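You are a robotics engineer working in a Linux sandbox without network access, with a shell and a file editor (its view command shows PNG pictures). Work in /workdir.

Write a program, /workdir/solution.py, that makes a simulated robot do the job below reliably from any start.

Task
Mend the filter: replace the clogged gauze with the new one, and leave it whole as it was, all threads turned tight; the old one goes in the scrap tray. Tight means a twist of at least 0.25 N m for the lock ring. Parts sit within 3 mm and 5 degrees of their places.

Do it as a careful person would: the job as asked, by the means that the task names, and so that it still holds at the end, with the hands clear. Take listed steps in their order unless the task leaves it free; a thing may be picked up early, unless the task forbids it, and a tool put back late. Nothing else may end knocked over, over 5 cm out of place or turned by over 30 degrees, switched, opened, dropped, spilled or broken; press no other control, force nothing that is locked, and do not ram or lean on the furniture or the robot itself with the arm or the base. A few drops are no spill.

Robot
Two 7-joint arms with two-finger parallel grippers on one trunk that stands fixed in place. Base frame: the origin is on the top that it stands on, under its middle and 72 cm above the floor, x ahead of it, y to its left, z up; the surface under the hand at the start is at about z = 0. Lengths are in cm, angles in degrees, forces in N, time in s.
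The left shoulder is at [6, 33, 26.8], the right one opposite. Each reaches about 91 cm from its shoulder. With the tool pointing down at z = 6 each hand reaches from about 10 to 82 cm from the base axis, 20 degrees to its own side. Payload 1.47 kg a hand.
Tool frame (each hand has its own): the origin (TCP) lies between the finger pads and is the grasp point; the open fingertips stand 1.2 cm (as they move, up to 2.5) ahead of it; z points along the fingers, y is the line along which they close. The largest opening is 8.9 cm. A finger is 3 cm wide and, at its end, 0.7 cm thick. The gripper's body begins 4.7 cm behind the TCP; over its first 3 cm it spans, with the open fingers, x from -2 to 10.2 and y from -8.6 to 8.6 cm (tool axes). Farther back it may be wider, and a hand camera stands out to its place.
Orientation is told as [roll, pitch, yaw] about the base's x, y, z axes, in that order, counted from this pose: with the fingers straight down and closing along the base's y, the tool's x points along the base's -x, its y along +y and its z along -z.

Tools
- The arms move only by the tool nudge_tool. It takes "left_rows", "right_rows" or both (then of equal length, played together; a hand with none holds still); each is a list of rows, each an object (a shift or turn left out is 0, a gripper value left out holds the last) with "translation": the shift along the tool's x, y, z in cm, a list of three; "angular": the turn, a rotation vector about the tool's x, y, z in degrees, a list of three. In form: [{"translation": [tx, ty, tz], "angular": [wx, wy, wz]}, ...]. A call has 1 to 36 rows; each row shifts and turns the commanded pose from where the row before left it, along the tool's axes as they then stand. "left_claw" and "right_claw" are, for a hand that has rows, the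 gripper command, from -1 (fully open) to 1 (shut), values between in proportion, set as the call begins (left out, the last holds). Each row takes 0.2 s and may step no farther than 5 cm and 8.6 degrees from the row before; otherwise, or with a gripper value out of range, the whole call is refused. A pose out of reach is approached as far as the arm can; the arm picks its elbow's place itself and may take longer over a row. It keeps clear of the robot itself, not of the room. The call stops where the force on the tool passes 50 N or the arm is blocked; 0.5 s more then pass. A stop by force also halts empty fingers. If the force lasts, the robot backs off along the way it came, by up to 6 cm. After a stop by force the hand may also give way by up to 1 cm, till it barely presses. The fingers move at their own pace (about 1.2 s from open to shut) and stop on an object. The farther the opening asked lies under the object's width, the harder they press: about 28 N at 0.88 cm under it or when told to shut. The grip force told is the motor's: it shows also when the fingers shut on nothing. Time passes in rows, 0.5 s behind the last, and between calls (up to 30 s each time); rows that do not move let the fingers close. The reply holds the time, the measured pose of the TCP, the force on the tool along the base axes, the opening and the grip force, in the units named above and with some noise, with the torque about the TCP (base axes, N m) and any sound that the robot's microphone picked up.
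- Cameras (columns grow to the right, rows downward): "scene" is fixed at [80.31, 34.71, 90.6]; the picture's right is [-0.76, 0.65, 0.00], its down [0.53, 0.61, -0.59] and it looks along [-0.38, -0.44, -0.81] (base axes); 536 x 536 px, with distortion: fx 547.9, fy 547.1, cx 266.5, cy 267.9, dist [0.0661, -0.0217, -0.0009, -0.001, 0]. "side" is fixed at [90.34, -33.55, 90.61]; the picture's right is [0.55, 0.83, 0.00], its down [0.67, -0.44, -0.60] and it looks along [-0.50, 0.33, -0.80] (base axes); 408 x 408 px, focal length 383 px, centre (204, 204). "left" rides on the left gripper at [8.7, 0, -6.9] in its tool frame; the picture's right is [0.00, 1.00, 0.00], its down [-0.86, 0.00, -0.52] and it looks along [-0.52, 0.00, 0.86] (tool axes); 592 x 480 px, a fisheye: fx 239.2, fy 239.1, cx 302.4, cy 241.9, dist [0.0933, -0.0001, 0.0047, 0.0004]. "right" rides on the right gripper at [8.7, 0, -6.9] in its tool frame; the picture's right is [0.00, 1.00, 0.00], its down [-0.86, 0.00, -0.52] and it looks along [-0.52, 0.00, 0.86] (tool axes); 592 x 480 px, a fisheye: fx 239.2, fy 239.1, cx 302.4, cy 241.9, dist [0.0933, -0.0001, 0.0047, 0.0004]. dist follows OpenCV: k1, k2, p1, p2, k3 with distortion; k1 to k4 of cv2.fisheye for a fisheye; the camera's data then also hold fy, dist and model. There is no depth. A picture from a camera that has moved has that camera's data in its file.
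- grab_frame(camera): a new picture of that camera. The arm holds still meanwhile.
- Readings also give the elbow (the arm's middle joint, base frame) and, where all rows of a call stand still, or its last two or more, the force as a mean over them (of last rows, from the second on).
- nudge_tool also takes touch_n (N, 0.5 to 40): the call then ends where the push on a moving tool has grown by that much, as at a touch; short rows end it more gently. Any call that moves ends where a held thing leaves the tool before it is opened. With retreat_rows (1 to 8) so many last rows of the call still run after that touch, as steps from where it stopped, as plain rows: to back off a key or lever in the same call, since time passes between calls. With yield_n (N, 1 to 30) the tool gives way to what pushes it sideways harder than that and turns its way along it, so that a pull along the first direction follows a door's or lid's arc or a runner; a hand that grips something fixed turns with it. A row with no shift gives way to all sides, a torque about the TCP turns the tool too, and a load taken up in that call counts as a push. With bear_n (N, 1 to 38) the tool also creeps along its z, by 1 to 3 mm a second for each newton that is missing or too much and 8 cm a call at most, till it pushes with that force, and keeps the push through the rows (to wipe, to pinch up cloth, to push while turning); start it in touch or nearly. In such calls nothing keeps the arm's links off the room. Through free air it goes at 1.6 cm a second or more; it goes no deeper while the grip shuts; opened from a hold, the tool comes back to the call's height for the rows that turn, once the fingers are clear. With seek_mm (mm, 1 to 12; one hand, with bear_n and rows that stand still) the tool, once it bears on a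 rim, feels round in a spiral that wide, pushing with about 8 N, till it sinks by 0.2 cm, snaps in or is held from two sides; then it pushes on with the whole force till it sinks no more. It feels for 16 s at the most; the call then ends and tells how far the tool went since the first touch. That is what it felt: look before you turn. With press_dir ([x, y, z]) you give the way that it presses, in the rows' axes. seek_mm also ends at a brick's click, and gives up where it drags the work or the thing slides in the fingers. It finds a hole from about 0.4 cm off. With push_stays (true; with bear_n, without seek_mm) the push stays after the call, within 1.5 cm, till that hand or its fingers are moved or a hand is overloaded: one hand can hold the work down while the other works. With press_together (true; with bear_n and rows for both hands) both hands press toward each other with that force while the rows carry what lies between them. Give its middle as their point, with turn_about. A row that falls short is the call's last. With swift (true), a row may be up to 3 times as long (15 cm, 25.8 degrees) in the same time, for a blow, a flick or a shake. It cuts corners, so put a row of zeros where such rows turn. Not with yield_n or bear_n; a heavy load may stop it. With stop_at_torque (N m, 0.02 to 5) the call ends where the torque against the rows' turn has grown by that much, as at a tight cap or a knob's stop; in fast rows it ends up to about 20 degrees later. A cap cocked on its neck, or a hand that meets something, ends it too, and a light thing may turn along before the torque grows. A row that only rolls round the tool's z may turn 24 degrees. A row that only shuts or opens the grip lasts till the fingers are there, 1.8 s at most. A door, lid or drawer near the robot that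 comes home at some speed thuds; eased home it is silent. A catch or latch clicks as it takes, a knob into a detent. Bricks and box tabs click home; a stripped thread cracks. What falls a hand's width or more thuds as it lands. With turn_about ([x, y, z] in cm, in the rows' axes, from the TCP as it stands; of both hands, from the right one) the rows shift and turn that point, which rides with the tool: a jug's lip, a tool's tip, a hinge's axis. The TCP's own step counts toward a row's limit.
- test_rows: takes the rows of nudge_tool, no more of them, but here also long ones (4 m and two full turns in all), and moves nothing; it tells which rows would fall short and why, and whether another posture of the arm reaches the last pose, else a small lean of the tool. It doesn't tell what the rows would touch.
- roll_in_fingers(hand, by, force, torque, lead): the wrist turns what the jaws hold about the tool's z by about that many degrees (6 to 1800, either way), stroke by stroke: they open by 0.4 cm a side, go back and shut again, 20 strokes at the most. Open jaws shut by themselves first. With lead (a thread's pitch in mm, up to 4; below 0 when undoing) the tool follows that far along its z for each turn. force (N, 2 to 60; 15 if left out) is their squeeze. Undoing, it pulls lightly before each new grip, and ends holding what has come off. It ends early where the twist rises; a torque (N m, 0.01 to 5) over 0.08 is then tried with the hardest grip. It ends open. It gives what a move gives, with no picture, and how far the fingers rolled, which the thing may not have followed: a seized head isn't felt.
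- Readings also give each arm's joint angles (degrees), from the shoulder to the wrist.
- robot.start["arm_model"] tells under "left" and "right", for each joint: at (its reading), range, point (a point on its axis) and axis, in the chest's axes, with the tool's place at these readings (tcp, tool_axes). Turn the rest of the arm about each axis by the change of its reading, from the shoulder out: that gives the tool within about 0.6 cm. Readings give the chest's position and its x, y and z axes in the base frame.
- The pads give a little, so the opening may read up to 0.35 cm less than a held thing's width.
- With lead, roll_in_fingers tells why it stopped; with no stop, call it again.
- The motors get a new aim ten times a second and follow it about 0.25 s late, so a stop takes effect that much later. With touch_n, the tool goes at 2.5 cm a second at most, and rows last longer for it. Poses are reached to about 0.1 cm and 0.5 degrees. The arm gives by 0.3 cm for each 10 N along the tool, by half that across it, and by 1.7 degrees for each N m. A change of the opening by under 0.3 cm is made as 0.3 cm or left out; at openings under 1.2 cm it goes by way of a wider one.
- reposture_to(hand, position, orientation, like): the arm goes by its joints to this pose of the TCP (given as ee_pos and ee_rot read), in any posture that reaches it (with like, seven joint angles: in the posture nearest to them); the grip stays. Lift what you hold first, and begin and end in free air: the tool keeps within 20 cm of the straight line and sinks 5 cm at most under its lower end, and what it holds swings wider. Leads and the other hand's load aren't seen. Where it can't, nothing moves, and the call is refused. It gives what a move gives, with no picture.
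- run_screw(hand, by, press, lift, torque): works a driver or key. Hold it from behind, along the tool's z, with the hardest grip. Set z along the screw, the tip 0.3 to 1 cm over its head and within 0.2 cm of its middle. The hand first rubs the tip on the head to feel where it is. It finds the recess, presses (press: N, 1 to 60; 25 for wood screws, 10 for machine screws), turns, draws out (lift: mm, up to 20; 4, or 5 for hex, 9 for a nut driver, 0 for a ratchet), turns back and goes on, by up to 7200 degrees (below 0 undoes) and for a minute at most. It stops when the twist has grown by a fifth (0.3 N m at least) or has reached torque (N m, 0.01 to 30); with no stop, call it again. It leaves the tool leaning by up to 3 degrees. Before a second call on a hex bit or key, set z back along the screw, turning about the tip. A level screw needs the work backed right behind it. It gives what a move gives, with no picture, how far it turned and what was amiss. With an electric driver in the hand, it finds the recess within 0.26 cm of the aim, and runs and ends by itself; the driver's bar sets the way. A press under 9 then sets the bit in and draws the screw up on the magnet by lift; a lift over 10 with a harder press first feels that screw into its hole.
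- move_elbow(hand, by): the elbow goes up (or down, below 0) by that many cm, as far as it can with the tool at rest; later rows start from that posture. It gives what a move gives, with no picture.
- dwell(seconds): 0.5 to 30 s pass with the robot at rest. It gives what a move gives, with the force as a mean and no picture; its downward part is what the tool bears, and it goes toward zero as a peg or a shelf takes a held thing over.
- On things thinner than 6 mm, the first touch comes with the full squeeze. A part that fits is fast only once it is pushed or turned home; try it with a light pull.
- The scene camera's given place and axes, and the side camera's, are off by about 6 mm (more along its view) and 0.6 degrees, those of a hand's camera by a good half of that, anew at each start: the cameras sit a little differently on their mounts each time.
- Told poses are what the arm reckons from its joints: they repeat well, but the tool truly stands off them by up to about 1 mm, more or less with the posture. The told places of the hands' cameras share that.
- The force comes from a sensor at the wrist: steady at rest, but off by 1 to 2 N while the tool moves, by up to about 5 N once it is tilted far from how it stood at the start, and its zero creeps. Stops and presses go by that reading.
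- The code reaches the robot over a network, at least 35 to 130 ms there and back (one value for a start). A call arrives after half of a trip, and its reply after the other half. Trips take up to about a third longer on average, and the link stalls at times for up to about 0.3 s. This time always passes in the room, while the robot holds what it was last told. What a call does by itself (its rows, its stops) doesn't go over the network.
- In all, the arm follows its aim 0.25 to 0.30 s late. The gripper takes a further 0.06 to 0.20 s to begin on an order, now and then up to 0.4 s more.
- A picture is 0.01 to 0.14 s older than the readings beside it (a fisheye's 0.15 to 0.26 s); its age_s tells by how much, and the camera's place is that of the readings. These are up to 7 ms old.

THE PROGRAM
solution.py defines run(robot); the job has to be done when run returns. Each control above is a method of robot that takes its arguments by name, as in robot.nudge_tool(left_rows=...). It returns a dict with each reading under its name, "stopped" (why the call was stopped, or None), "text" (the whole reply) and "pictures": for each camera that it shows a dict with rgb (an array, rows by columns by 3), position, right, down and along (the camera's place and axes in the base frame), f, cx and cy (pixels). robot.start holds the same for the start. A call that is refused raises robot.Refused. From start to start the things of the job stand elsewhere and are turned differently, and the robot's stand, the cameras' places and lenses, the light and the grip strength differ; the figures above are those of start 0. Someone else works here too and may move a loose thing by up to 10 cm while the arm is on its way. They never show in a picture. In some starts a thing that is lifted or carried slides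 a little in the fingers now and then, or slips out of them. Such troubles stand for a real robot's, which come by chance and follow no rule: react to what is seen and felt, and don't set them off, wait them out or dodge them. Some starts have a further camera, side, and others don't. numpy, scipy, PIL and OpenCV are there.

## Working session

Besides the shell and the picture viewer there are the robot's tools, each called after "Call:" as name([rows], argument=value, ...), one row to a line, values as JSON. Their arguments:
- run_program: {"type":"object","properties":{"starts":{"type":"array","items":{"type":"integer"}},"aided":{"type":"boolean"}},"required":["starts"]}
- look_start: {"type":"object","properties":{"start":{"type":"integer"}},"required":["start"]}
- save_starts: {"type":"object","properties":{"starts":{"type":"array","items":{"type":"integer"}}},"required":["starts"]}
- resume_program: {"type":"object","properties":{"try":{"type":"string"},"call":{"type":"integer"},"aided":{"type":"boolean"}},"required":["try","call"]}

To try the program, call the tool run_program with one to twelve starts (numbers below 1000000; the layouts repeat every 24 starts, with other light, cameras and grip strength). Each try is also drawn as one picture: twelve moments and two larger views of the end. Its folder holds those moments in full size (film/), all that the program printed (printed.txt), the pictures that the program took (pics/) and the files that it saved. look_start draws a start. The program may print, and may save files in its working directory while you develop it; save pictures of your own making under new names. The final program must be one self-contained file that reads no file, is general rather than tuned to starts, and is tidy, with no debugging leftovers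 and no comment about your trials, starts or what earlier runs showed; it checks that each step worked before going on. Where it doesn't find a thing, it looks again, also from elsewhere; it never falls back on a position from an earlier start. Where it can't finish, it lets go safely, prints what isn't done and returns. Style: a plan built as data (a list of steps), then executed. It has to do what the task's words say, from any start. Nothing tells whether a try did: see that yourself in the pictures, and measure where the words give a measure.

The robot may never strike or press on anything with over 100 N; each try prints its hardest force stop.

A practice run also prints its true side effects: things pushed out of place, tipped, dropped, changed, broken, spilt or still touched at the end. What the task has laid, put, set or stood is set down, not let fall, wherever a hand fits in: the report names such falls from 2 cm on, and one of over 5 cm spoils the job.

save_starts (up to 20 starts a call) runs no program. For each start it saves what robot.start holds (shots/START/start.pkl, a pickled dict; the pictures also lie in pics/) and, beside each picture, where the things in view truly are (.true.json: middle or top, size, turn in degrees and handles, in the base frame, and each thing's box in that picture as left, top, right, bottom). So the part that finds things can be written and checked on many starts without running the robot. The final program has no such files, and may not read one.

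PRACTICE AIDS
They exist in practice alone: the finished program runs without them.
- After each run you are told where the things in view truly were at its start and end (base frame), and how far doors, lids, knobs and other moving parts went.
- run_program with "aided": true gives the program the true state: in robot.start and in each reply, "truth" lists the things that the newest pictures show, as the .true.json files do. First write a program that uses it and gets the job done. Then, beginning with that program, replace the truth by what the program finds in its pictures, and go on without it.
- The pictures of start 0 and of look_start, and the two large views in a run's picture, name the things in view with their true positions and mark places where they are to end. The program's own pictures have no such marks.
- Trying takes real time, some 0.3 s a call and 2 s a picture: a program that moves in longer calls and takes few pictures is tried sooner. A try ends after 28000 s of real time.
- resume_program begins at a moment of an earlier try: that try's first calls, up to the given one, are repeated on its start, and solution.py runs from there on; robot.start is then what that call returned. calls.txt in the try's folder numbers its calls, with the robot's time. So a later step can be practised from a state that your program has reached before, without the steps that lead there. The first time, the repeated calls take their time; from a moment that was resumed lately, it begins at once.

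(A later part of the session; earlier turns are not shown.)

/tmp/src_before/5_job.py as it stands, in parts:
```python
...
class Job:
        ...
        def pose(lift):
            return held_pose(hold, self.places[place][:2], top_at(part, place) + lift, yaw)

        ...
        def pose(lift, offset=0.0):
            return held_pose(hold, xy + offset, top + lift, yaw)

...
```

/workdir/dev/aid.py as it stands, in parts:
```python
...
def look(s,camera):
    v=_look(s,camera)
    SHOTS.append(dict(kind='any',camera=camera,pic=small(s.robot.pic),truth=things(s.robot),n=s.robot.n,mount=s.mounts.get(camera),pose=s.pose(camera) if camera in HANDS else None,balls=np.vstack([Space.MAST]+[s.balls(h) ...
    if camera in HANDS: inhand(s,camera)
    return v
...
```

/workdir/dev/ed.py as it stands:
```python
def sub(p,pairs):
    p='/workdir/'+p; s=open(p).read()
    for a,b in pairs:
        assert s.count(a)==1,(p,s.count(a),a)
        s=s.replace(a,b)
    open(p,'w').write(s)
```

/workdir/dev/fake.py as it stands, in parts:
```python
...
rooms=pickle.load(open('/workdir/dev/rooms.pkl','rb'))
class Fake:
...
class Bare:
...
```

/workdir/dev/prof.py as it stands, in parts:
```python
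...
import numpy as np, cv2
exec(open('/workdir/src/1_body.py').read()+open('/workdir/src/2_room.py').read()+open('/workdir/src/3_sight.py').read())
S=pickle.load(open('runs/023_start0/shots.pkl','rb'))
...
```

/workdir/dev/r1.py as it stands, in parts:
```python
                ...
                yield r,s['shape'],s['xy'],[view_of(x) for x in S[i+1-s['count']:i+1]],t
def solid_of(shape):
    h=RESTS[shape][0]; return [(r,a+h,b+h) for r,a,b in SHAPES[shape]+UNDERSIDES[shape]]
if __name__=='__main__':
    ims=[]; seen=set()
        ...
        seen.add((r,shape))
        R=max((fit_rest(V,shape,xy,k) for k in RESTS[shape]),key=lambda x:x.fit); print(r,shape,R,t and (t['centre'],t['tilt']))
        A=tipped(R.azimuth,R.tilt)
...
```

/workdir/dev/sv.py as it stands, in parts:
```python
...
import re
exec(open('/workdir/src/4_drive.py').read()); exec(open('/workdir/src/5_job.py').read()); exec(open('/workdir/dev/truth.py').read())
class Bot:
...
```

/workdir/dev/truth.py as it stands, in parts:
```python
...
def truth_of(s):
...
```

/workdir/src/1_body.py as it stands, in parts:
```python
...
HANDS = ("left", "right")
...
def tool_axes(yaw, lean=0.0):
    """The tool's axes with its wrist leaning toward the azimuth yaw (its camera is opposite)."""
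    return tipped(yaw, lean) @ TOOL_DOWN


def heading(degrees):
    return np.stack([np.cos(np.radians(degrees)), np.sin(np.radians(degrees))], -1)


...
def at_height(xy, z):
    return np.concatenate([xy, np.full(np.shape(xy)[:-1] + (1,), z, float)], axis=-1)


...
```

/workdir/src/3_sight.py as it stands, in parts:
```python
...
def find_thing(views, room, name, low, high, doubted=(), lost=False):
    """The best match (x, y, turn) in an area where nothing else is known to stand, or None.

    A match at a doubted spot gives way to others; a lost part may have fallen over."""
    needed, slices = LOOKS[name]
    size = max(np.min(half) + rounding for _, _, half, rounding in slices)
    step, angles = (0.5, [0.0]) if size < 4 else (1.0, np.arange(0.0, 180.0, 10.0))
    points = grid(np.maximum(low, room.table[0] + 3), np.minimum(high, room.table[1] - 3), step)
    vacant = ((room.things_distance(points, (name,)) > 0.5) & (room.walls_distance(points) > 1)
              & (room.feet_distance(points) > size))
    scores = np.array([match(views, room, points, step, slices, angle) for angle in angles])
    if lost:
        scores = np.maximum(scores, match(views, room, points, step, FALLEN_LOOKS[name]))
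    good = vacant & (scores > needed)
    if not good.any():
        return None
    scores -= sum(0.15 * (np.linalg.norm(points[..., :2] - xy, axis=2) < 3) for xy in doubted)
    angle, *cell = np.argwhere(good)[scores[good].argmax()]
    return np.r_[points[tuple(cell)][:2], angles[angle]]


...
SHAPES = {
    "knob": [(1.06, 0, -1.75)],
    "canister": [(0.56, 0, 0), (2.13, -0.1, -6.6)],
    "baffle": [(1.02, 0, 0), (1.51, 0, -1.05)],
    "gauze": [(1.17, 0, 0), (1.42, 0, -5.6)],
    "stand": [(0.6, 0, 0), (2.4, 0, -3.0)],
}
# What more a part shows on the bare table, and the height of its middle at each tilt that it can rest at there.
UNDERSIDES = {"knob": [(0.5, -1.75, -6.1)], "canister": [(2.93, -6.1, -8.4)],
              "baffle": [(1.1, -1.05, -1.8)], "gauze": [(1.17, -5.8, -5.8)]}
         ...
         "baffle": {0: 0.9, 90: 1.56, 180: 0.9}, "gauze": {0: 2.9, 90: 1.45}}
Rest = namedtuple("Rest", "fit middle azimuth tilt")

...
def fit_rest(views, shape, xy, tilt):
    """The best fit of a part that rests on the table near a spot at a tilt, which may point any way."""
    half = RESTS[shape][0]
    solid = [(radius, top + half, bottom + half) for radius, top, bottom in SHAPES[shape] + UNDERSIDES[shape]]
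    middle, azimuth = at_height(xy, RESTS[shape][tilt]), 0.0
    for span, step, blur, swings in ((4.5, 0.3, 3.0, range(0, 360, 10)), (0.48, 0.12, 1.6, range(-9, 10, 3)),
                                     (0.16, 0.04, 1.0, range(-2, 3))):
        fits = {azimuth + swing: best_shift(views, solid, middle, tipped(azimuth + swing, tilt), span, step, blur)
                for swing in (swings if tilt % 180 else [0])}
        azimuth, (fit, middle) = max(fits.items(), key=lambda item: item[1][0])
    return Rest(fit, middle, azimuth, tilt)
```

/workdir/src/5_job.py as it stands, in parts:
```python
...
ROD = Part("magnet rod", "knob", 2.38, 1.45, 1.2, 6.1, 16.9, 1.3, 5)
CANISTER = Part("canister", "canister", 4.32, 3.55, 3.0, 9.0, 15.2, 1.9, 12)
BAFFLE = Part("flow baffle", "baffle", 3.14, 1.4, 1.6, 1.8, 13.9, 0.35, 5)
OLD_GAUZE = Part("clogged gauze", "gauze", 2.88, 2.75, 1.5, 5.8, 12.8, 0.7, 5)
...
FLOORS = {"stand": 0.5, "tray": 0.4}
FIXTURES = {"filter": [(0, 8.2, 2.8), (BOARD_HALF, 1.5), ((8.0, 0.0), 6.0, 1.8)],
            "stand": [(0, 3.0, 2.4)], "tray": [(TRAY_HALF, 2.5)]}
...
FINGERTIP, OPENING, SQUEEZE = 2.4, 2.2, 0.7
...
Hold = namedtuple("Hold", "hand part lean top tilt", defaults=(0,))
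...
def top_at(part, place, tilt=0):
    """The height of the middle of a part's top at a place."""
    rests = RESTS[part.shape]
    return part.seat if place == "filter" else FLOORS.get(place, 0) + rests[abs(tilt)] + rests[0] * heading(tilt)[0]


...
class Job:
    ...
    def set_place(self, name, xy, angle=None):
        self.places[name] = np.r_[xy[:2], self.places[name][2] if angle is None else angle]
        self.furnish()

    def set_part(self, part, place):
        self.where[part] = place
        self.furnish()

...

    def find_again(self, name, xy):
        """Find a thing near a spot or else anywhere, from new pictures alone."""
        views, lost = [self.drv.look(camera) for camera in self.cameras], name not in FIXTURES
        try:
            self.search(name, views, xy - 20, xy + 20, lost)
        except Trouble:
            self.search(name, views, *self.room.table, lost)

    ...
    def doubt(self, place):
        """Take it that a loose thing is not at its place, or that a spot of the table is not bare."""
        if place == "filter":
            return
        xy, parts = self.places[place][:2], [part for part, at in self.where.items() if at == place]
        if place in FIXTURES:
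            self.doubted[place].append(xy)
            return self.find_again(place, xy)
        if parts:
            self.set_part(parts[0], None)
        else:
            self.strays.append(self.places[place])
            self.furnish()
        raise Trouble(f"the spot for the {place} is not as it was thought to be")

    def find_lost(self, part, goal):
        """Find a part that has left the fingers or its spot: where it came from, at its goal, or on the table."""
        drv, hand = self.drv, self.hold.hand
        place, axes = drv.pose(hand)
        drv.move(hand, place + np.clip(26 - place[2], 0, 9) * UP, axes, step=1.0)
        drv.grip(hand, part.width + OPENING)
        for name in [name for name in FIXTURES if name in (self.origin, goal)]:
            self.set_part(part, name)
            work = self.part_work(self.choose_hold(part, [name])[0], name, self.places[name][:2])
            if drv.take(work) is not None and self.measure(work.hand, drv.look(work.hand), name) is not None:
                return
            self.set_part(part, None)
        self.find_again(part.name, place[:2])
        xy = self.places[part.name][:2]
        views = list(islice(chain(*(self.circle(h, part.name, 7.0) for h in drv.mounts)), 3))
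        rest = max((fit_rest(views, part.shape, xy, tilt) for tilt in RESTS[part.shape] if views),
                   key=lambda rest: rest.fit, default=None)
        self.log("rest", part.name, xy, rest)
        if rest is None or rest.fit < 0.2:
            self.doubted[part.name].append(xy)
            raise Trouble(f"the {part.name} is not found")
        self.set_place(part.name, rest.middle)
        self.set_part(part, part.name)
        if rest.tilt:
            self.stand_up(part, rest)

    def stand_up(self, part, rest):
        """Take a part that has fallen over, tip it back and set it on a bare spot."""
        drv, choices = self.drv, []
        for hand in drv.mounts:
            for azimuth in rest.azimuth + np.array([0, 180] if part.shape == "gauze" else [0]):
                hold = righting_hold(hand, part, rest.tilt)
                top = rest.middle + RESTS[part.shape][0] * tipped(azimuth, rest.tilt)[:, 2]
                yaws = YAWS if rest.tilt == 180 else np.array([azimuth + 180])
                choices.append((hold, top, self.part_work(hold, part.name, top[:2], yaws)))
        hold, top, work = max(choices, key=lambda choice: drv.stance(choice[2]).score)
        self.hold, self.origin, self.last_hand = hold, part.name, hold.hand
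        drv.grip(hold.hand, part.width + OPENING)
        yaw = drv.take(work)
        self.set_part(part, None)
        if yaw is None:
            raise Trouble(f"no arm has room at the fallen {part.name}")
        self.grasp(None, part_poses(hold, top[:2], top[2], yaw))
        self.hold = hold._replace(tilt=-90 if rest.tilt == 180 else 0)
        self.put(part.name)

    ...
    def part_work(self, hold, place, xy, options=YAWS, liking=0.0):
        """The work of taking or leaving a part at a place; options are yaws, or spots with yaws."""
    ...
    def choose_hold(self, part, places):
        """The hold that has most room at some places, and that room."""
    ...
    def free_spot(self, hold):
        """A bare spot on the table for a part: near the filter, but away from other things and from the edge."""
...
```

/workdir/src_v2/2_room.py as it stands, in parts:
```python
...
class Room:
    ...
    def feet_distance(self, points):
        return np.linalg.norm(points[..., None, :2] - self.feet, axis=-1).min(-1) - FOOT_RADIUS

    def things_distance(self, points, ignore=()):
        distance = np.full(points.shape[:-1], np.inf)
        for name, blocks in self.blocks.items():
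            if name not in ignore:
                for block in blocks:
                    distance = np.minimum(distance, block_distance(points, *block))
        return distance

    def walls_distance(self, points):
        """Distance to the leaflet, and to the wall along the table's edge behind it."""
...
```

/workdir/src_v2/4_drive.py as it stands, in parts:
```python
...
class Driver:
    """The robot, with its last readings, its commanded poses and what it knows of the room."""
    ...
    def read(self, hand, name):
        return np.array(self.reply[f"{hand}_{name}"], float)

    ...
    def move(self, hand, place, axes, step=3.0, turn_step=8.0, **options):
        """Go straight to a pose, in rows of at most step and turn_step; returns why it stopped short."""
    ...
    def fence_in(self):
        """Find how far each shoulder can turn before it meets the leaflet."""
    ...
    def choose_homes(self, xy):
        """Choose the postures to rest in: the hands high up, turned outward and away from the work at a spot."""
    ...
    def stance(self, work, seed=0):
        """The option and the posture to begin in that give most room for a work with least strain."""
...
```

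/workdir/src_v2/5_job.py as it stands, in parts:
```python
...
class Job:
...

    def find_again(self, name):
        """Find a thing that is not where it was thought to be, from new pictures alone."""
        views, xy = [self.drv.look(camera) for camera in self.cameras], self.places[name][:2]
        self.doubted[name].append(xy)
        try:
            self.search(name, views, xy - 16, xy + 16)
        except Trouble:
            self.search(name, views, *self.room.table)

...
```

View /workdir/view/a.png

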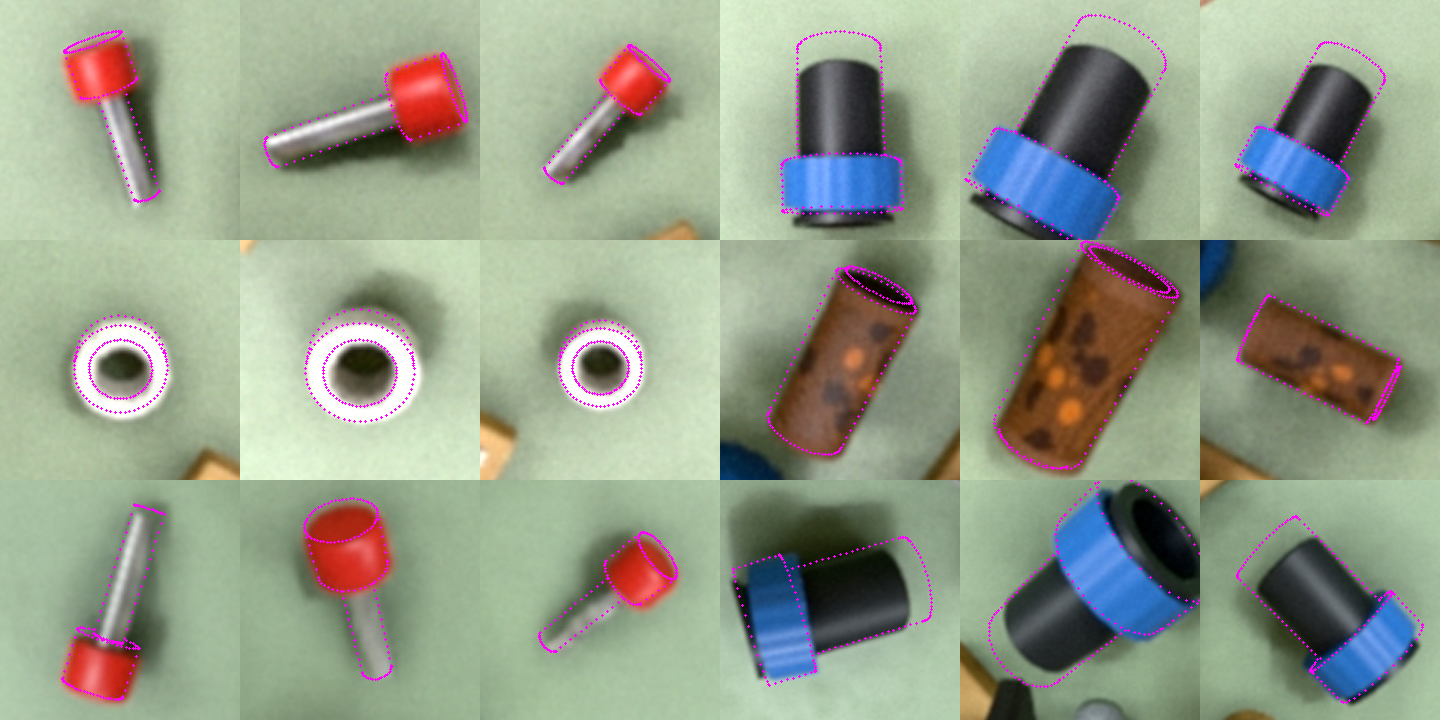

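```bash
cd /workdir; python3 - <<'E'
exec(open('dev/ed.py').read())
s=open('src/3_sight.py').read()
i=s.index('# What more a part shows'); j=s.index('Rest = namedtuple')
s=s[:i]+'''
# Parts on the bare table: for each tilt that one can rest at, the height of its middle and its cylinders
# from there. The lock ring slides along the canister.
RESTS = {
    "knob": {tilt: (z, [(1.15, 3.05, 1.35), (0.45, 1.35, -3.05)]) for tilt, z in ((0, 3.05), (81, 1.0))},
    "gauze": {tilt: (z, [(1.17, 2.9, 2.9), (1.42, 2.9, -2.9), (1.17, -2.9, -2.9)]) for tilt, z in ((0, 2.9), (90, 1.45))},
    "baffle": {tilt: (z, [(1.02, 0.9, 0.9), (1.55, 0.9, -0.15), (1.1, -0.15, -0.9)])
               for tilt, z in ((0, 0.9), (90, 1.56), (180, 0.9))},
    "canister": {tilt: (z, [(0.56, 3.9, 3.9), (2.14, 3.9, -3.6), (2.48, -3.6, -3.9), (2.93, ring, ring - 2.3)])
                 for tilt, z, ring in ((0, 3.9, -1.6), (97, 2.65, -2.7), (98, 2.7, -2.0), (99, 2.75, -1.3),
                                       (101, 2.8, -0.6), (90, 2.9, 0.1), (86, 2.8, 0.8))},
}
'''+s[j:]
open('src/3_sight.py','w').write(s)
sub('src/3_sight.py',[
('''    half = RESTS[shape][0]
    solid = [(radius, top + half, bottom + half) for radius, top, bottom in SHAPES[shape] + UNDERSIDES[shape]]
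    middle, azimuth = at_height(xy, RESTS[shape][tilt]), 0.0
''','''    z, solid = RESTS[shape][tilt]
    middle, azimuth = at_height(xy, z), 0.0
'''),
('''    vacant = ((room''','''    if not points.size:
        return None
    vacant = ((room'''),
])
sub('src/5_job.py',[
('''    rests = RESTS[part.shape]
    return part.seat if place == "filter" else FLOORS.get(place, 0) + rests[abs(tilt)] + rests[0] * heading(tilt)[0]
''','''    half, middle = RESTS[part.shape][0][0], RESTS[part.shape][abs(tilt)][0]
    return part.seat if place == "filter" else FLOORS.get(place, 0) + middle + half * heading(tilt)[0]
'''),
("RESTS[part.shape][0] * tipped","RESTS[part.shape][0][0] * tipped"),
("rest.fit < 0.2:","rest.fit < 0.15:"),
('''    def find_again(self, name, xy):
        """Find a thing near a spot or else anywhere, from new pictures alone."""
        views, lost = [self.drv.look(camera) for camera in self.cameras], name not in FIXTURES
''','''    def find_again(self, name):
        """Find a thing near where it was last or else anywhere, from new pictures alone."""
        views, lost = [self.drv.look(camera) for camera in self.cameras], name not in FIXTURES
        xy = np.clip(self.places[name][:2], *self.room.table)
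'''),
("return self.find_again(place, xy)","return self.find_again(place)"),
("        self.find_again(part.name, place[:2])\n","        self.find_again(part.name)\n"),
('''        place, axes = drv.pose(hand)
        drv.move(hand, place + np.clip(26''','''        place, axes = drv.pose(hand)
        self.places.setdefault(part.name, place * (1, 1, 0))
        drv.move(hand, place + np.clip(26'''),
('''            raise
        self.set_part(part, None)

    def wiggle''','''            raise
        self.places.pop(part.name, None)
        self.set_part(part, None)

    def wiggle'''),
])
sub('dev/r1.py',[("def solid_of(shape):\n    h=RESTS[shape][0]; return [(r,a+h,b+h) for r,a,b in SHAPES[shape]+UNDERSIDES[shape]]\n",""),("solid_of(shape)","RESTS[shape][R.tilt][1]"),
("R=max((fit_rest(V,shape,xy,k) for k in RESTS[shape]),key=lambda x:x.fit);","F=[fit_rest(V,shape,xy,k) for k in RESTS[shape]]; print([(f.tilt,round(float(f.fit),2)) for f in F]); R=max(F,key=lambda x:x.fit);")])
E
cat > dev/r2.py <<'E'
import sys
args=sys.argv[1:]; sys.argv=['x']
exec(open('/workdir/dev/fake.py').read().split("if __name__")[0])
rng=np.random.default_rng(1)
def study(n):
    T=truth_of(n); F=Fake(n); Driver.view=lambda s,c,p:None; s=Job(F)
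    s.room.table,s.room.leaflet=rooms[n]; s.views=[Bare()]
    if T['leaflet'] is not None: s.room.leaflet=T['leaflet']
    s.drv.fence_in(); s.drv.choose_homes(T['filter'][:2])
    for k in ('filter','tray','stand','new gauze'): s.set_place(k,T[k],T[k][2])
    s.drv.mounts={h:np.zeros(6) for h in HANDS}
    s.set_part(ROD,'stand')
    for p in (CANISTER,BAFFLE):
        h=s.choose_hold(p,['filter'])[0]; s.set_place(p.name,s.free_spot(h),0.0); s.set_part(p,p.name)
    s.set_part(OLD_GAUZE,None); part=OLD_GAUZE
    for k in range(10):
        while 1:
            a=s.places[rng.choice(['stand','tray','new gauze','canister'])][:2]; u=rng.random()
            xy=a*u+(1-u)*s.places['filter'][:2]+rng.normal(0,6,2); az=rng.uniform(0,360)
            P=at_height(xy+np.linspace(-2,2,3)[:,None]*heading(az),1.0)
            if s.room.things_distance(P).min()>1.5 and s.room.walls_distance(P).min()>1.5 and s.room.feet_distance(P).min()>1.5 and (xy>s.room.table[0]+2).all() and (xy<s.room.table[1]-2).all(): break
        s.set_place(part.name,xy,0.0); out=[]
        for lean,tilt in ((65,90),(78,90),(-30,-90),(90,90),(-90,-90),(110,90),(-70,-90),(135,90),(-45,-90)):
            best=-9
            for hand in HANDS:
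                hold=Hold(hand,part,lean,np.array((-1.1*np.sign(lean)*(abs(lean)<80),0,FINGERTIP))+2.4*tool_axes(0.0,lean)[2]-(0,0,1.0*(abs(lean)>=80)),tilt)
                best=max(best,s.drv.stance(s.part_work(hold,part.name,xy+2.9*heading(az),np.array([az+180*(tilt>0)]))).slack)
            out.append(best)
        print(n,'%.1f'%s.room.things_distance(P).min(),*['%5.1f'%o for o in out],flush=True)
for n in args: study(int(n))
E
(python3 dev/r1.py 049 > /tmp/c.txt 2>&1;  python3 dev/r2.py 0 2 1 3  > /tmp/a.txt 2>&1 ) &  python3 dev/r2.py 4 7 12 14 17 20 > /tmp/b.txt 2>&1; wait; cat /tmp/c.txt /tmp/a.txt /tmp/b.txt
```

```text
[(0, 0.17), (81, 0.28)]
runs/049_start2 knob Rest(fit=np.float32(0.2816197), middle=array([ 51.68, -24.02,   1.  ]), azimuth=288.0, tilt=81) ([51.8, -23.9, 1.0], 81)
[(0, 0.09), (97, 0.21), (98, 0.26), (99, 0.23), (101, 0.26), (90, 0.21), (86, 0.19)]
runs/049_start2 canister Rest(fit=np.float32(0.26480213), middle=array([ 49.69, -34.77,   2.7 ]), azimuth=301.0, tilt=98) ([49.2, -33.8, 2.8], 101)
[(0, 0.44), (90, 0.15), (180, 0.3)]
runs/049_start2 baffle Rest(fit=np.float32(0.43905425), middle=array([47.92, -0.7 ,  0.9 ]), azimuth=0.0, tilt=0) ([47.8, -0.7, 0.9], 0)
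[(0, 0.09), (90, 0.36)]
runs/049_start2 gauze Rest(fit=np.float32(0.362707), middle=array([ 37.84, -30.22,   1.45]), azimuth=3.0, tilt=90) ([37.9, -30.2, 1.5], 90)
[(0, 0.07), (81, 0.19)]
runs/049_start7 knob Rest(fit=np.float32(0.19170915), middle=array([20.72, -8.34,  1.  ]), azimuth=42.0, tilt=81) ([20.8, -8.4, 1.0], 81)
[(0, 0.07), (97, 0.15), (98, 0.23), (99, 0.26), (101, 0.26), (90, 0.15), (86, 0.15)]
runs/049_start7 canister Rest(fit=np.float32(0.2582879), middle=array([21.41, -9.24,  2.8 ]), azimuth=102.0, tilt=101) ([21.4, -8.9, 2.8], 100)
0 2.1  -2.2  -2.2  -2.2  -2.2  -2.2  -2.2  -2.2  -2.2  -2.2
0 15.2   0.3   0.1  -8.5   1.7   1.3   2.6   0.0   2.6  -2.5
0 1.9  -0.3  -0.3  -9.0  -0.3  -0.3  -0.3  -0.7  -0.3  -9.0
0 4.7   1.4   1.3  -9.0   0.4   0.4  -0.6   1.3  -0.6  -3.9
0 2.6   0.3   0.3   0.3   0.3   0.3  -0.9   0.3  -2.0   0.3
0 1.5  -2.2  -2.0  -4.0  -0.5  -0.5  -0.5  -2.2  -9.0  -2.6
0 1.7  -1.6  -1.7  -2.2  -1.1  -1.1  -1.5  -1.6  -3.8  -2.0
0 2.0  -1.9  -1.8  -3.8  -2.5  -2.5  -2.7  -2.0  -3.6  -3.8
0 5.8   3.4   3.4   0.9   2.7   2.7   0.9   3.4  -1.2   3.4
0 5.3   1.3   1.5  -1.2   0.7   0.7   0.1   1.6  -0.3   0.5
2 6.4   0.3   1.1  -1.1   2.3   2.3   1.9   0.5  -0.1   0.2
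2 2.5   0.2   0.2   0.2   0.2   0.2  -0.2   0.2  -2.3   0.2
2 9.3   3.2   3.9   0.5   3.2   3.2   2.3   3.4   2.1   2.9
2 4.7  -4.0  -4.0  -6.2  -3.6  -1.4  -1.2  -4.6  -1.2  -6.2
2 2.5  -2.2  -1.5  -9.0  -0.2  -1.1  -8.3  -2.1  -9.0  -3.8
2 4.2  -1.4  -0.6  -3.0  -1.4  -1.4  -1.5  -0.3  -1.9  -2.7
2 2.2  -0.1  -0.1  -9.0  -0.1  -0.1  -0.1  -0.1  -5.0  -0.1
2 2.5  -1.9  -1.7  -6.2  -1.1  -1.1  -1.0  -1.8  -9.0  -2.6
2 5.9   0.0   0.3  -5.8   1.4   1.4   1.6   0.4   0.4  -1.6
2 2.0  -2.7  -1.8  -6.2  -2.2  -2.2  -2.2  -1.8  -2.2  -5.8
1 6.4  -9.0  -9.0  -5.3  -8.8  -9.0  -1.1  -9.0   0.1  -9.0
1 4.0  -1.1   0.8  -9.0   1.7   0.4   1.2  -3.0  -2.4  -3.1
1 4.1  -1.5  -1.0  -1.0  -1.4  -1.4  -1.0  -1.3  -0.7  -1.0
1 4.5  -2.6  -2.4  -3.6  -2.5  -2.5  -3.6  -2.5  -2.5  -3.6
1 2.2  -1.9  -2.0  -9.0  -2.2  -2.2  -2.2  -1.9  -2.2  -8.1
1 3.4  -3.5  -1.6  -3.9  -0.6  -2.1  -0.5  -3.1  -2.6  -4.7
1 2.7  -0.3  -0.2  -2.5  -1.9  -2.0  -3.8   0.4  -9.0  -2.1
1 4.0  -1.7  -1.2  -9.0  -1.3  -1.3  -0.1  -2.9  -0.5  -8.5
1 4.9   2.5   2.5   0.9   2.3   2.3   0.5   2.5  -1.6   2.5
1 4.1  -1.5   0.3  -8.2   1.1   1.1  -1.1  -0.4  -3.1  -9.0
3 3.2   0.8   0.8   0.8  -0.1  -0.1  -0.3   0.8  -1.2   0.8
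3 1.8  -6.4  -4.9  -7.7  -1.7  -2.8  -1.9  -6.1  -2.0  -6.1
3 3.3   0.5   1.0  -2.0   1.0   1.0   1.0   1.0   0.2  -1.7
3 5.5   3.2   3.2   0.9   3.2   3.2   3.2   3.2   1.6   3.2
3 3.7  -2.0  -0.9  -9.0  -8.8  -8.8  -9.0  -1.8  -9.0  -2.6
3 4.4  -9.0  -9.0  -9.0  -9.0  -9.0  -8.4  -9.0  -0.8  -6.2
3 4.4   2.2   2.2   0.9   2.2   2.2   2.2   2.2   0.8   2.2
3 2.1  -2.6  -1.4  -4.0  -4.3  -4.3  -9.0  -0.9  -9.0  -9.0
3 2.0  -1.4  -1.1  -2.2  -1.4  -1.4  -8.3  -1.3  -9.0  -2.0
3 4.8   0.1   0.2  -0.2   0.2   0.2  -0.1   0.1  -2.4  -0.1
4 2.1  -2.2  -2.2  -2.2  -2.2  -2.2  -2.2  -2.2  -2.2  -2.2
4 15.2   0.4   0.3   0.4  -0.6  -0.6  -1.3   0.3  -1.3   0.4
4 4.9   2.7   2.7   0.9   2.7   2.7   2.5   2.7  -3.2   2.5
4 2.4   0.2   0.2  -3.4   0.2   0.2   0.2   0.2  -1.8  -1.8
4 3.5  -1.7  -0.9  -3.8  -1.3  -2.6  -6.1  -1.3  -7.3  -2.0
4 4.3   0.6   1.5  -3.8   1.2   1.0   1.1   0.4  -0.9  -1.9
4 4.7  -2.6  -1.2  -4.3   0.0  -0.5  -0.6  -1.6  -0.6  -3.8
4 2.0  -0.3  -0.3  -0.3  -0.3  -0.3  -0.3  -0.3  -3.0  -0.3
4 4.0  -1.6  -0.5  -2.2  -0.2  -0.2  -0.2  -1.2  -0.4  -2.2
4 6.0  -2.2   0.9  -3.3   0.8   0.8   1.3   0.9   1.3  -1.8
7 1.8  -2.2  -1.5  -3.8  -1.3  -1.3  -1.6  -1.7  -3.7  -2.8
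7 5.8  -9.0  -7.9  -9.0  -6.2  -5.7  -2.2  -9.0  -1.2  -9.0
7 5.0  -1.5   0.7  -9.0   1.5   1.0   1.6  -0.3   1.7  -8.2
7 3.7   1.9   1.9  -0.0   1.9   1.9   1.9   1.9   1.8   1.0
7 1.6  -2.2  -2.2  -9.0  -2.2  -2.2  -2.2  -2.2  -2.2  -2.2
7 1.8  -2.2  -2.2  -6.0  -1.3  -1.3  -1.2  -2.2  -9.0  -3.7
7 1.5  -0.3  -0.3  -0.8  -0.3  -0.3  -0.3  -0.3  -2.5  -0.3
7 2.9  -4.8  -3.0  -4.9  -2.4  -4.4  -2.1  -4.8  -2.2  -6.7
7 1.7  -6.6  -3.9  -7.9  -2.2  -2.2  -2.2  -7.0  -2.2  -7.8
7 1.6  -6.2  -6.0  -9.0  -2.4  -5.3  -2.2  -7.3  -2.2  -8.0
12 2.0  -9.0  -9.0  -2.8  -7.0  -9.0  -4.2  -9.0  -9.0  -5.0
12 1.8  -1.5  -0.7  -4.2  -1.8  -1.8  -1.9  -1.6  -2.0  -3.8
12 6.9   3.8   3.9   0.9   4.3   3.0  -9.0   3.9  -9.0   2.5
12 4.3  -2.7  -2.7  -4.0  -3.5  -3.5  -3.7  -1.4  -2.1  -3.5
12 2.5   0.2   0.2   0.2  -0.5  -0.5  -0.8   0.2  -1.3   0.2
12 3.4  -1.1  -3.5  -1.1  -6.7  -6.7  -9.0  -2.2  -9.0  -1.1
12 1.6  -0.6  -0.6  -3.8  -0.6  -0.6  -1.4  -0.6  -3.1  -2.0
12 4.6  -3.2  -1.3  -9.0  -2.7  -2.7  -5.0  -1.6  -2.7  -3.8
12 3.6  -2.5  -2.3  -6.2  -1.2  -0.6  -0.9  -2.9  -1.8  -5.7
12 5.5  -4.1  -5.1  -6.2  -6.3  -6.3  -6.6  -3.4  -4.6  -6.2
14 6.8   4.0   2.9   0.9   1.9   1.9   2.8   2.5   0.0   2.5
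14 1.8  -2.2  -2.1  -5.5  -1.8  -1.8  -1.9  -3.1  -2.0  -5.1
14 8.4  -1.9   0.1  -6.4   0.0   0.0  -4.8   0.5  -1.5  -6.1
14 7.6  -1.4  -6.6  -1.0  -9.0  -9.0  -9.0  -4.6  -4.2  -0.4
14 9.0   2.6   1.8   0.9  -9.0  -9.0  -9.0   1.4  -9.0   4.1
14 6.0  -1.6  -9.0  -2.3  -3.8  -3.8  -4.4  -1.3  -4.0  -9.0
14 4.4  -4.0  -3.4  -6.5  -0.4   0.9   2.2  -2.4   0.4  -4.8
14 3.0   0.8   0.8   0.8   0.8   0.8   0.5   0.8   0.8   0.8
14 9.9   0.0   0.4   0.1  -2.3  -4.5  -9.0  -0.1  -9.0   1.3
14 2.0  -1.4  -1.1  -2.2  -1.5  -1.5  -1.5  -1.3  -2.9  -2.0
17 5.8  -4.7  -4.6  -6.2  -2.9  -3.3  -4.5  -2.6  -6.4  -2.6
17 2.0  -1.8  -1.6  -1.8  -1.8  -1.8  -5.4  -1.8  -9.0  -2.2
17 11.0  -9.0  -8.6  -8.8  -9.0  -9.0  -3.4  -9.0  -2.4  -9.0
17 7.3   1.2   0.7   0.9  -0.5  -1.2  -4.2   0.7  -6.2   1.2
17 3.1  -0.1  -0.0  -9.0  -1.6  -1.6  -3.7   0.6  -3.0  -0.8
17 1.6  -9.0  -9.0  -9.0  -9.0  -9.0  -0.6  -9.0  -0.2  -9.0
17 7.7   2.6   2.1  -4.2  -1.2  -2.8  -9.0   1.5  -1.1   1.6
17 4.2  -5.8  -4.2  -6.6  -3.0  -4.3  -1.3  -7.4   0.2  -8.0
17 1.7  -4.6  -2.3  -9.0  -1.8  -1.8  -2.0  -7.1  -6.5  -9.0
17 4.4  -1.2  -1.3   0.1  -8.4  -8.4  -7.1  -2.0  -6.9   0.1
20 5.3  -0.3   0.4  -1.0   0.5   0.5  -0.7  -0.1  -7.5  -1.5
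20 3.0  -2.1  -1.1  -4.7   0.7   0.7   0.8  -1.1   0.9  -9.0
20 3.3  -2.8  -2.6  -9.0  -1.4  -1.7  -3.5  -9.0  -6.4  -9.0
20 2.5  -2.3  -1.3  -9.0  -2.1  -2.1  -2.2  -4.7  -2.2  -9.0
20 2.8  -0.7  -0.1  -2.2   0.9   0.5   0.9  -0.5   0.9  -2.4
20 3.6  -1.4  -1.5  -3.6  -9.0  -1.6  -1.9  -1.4  -8.6  -1.9
20 1.6  -5.8  -6.4  -0.7  -3.1  -5.3  -0.9  -9.0  -2.5  -0.8
20 2.2  -2.5  -2.2  -9.0  -1.7  -2.6  -3.1  -2.2  -5.8  -9.0
20 3.3  -1.7  -1.7  -3.8  -9.0  -1.5  -1.4  -1.7  -1.3  -3.1
20 2.6  -2.2  -2.2  -3.1  -0.9  -0.9  -0.8  -2.2  -0.7  -2.2
```

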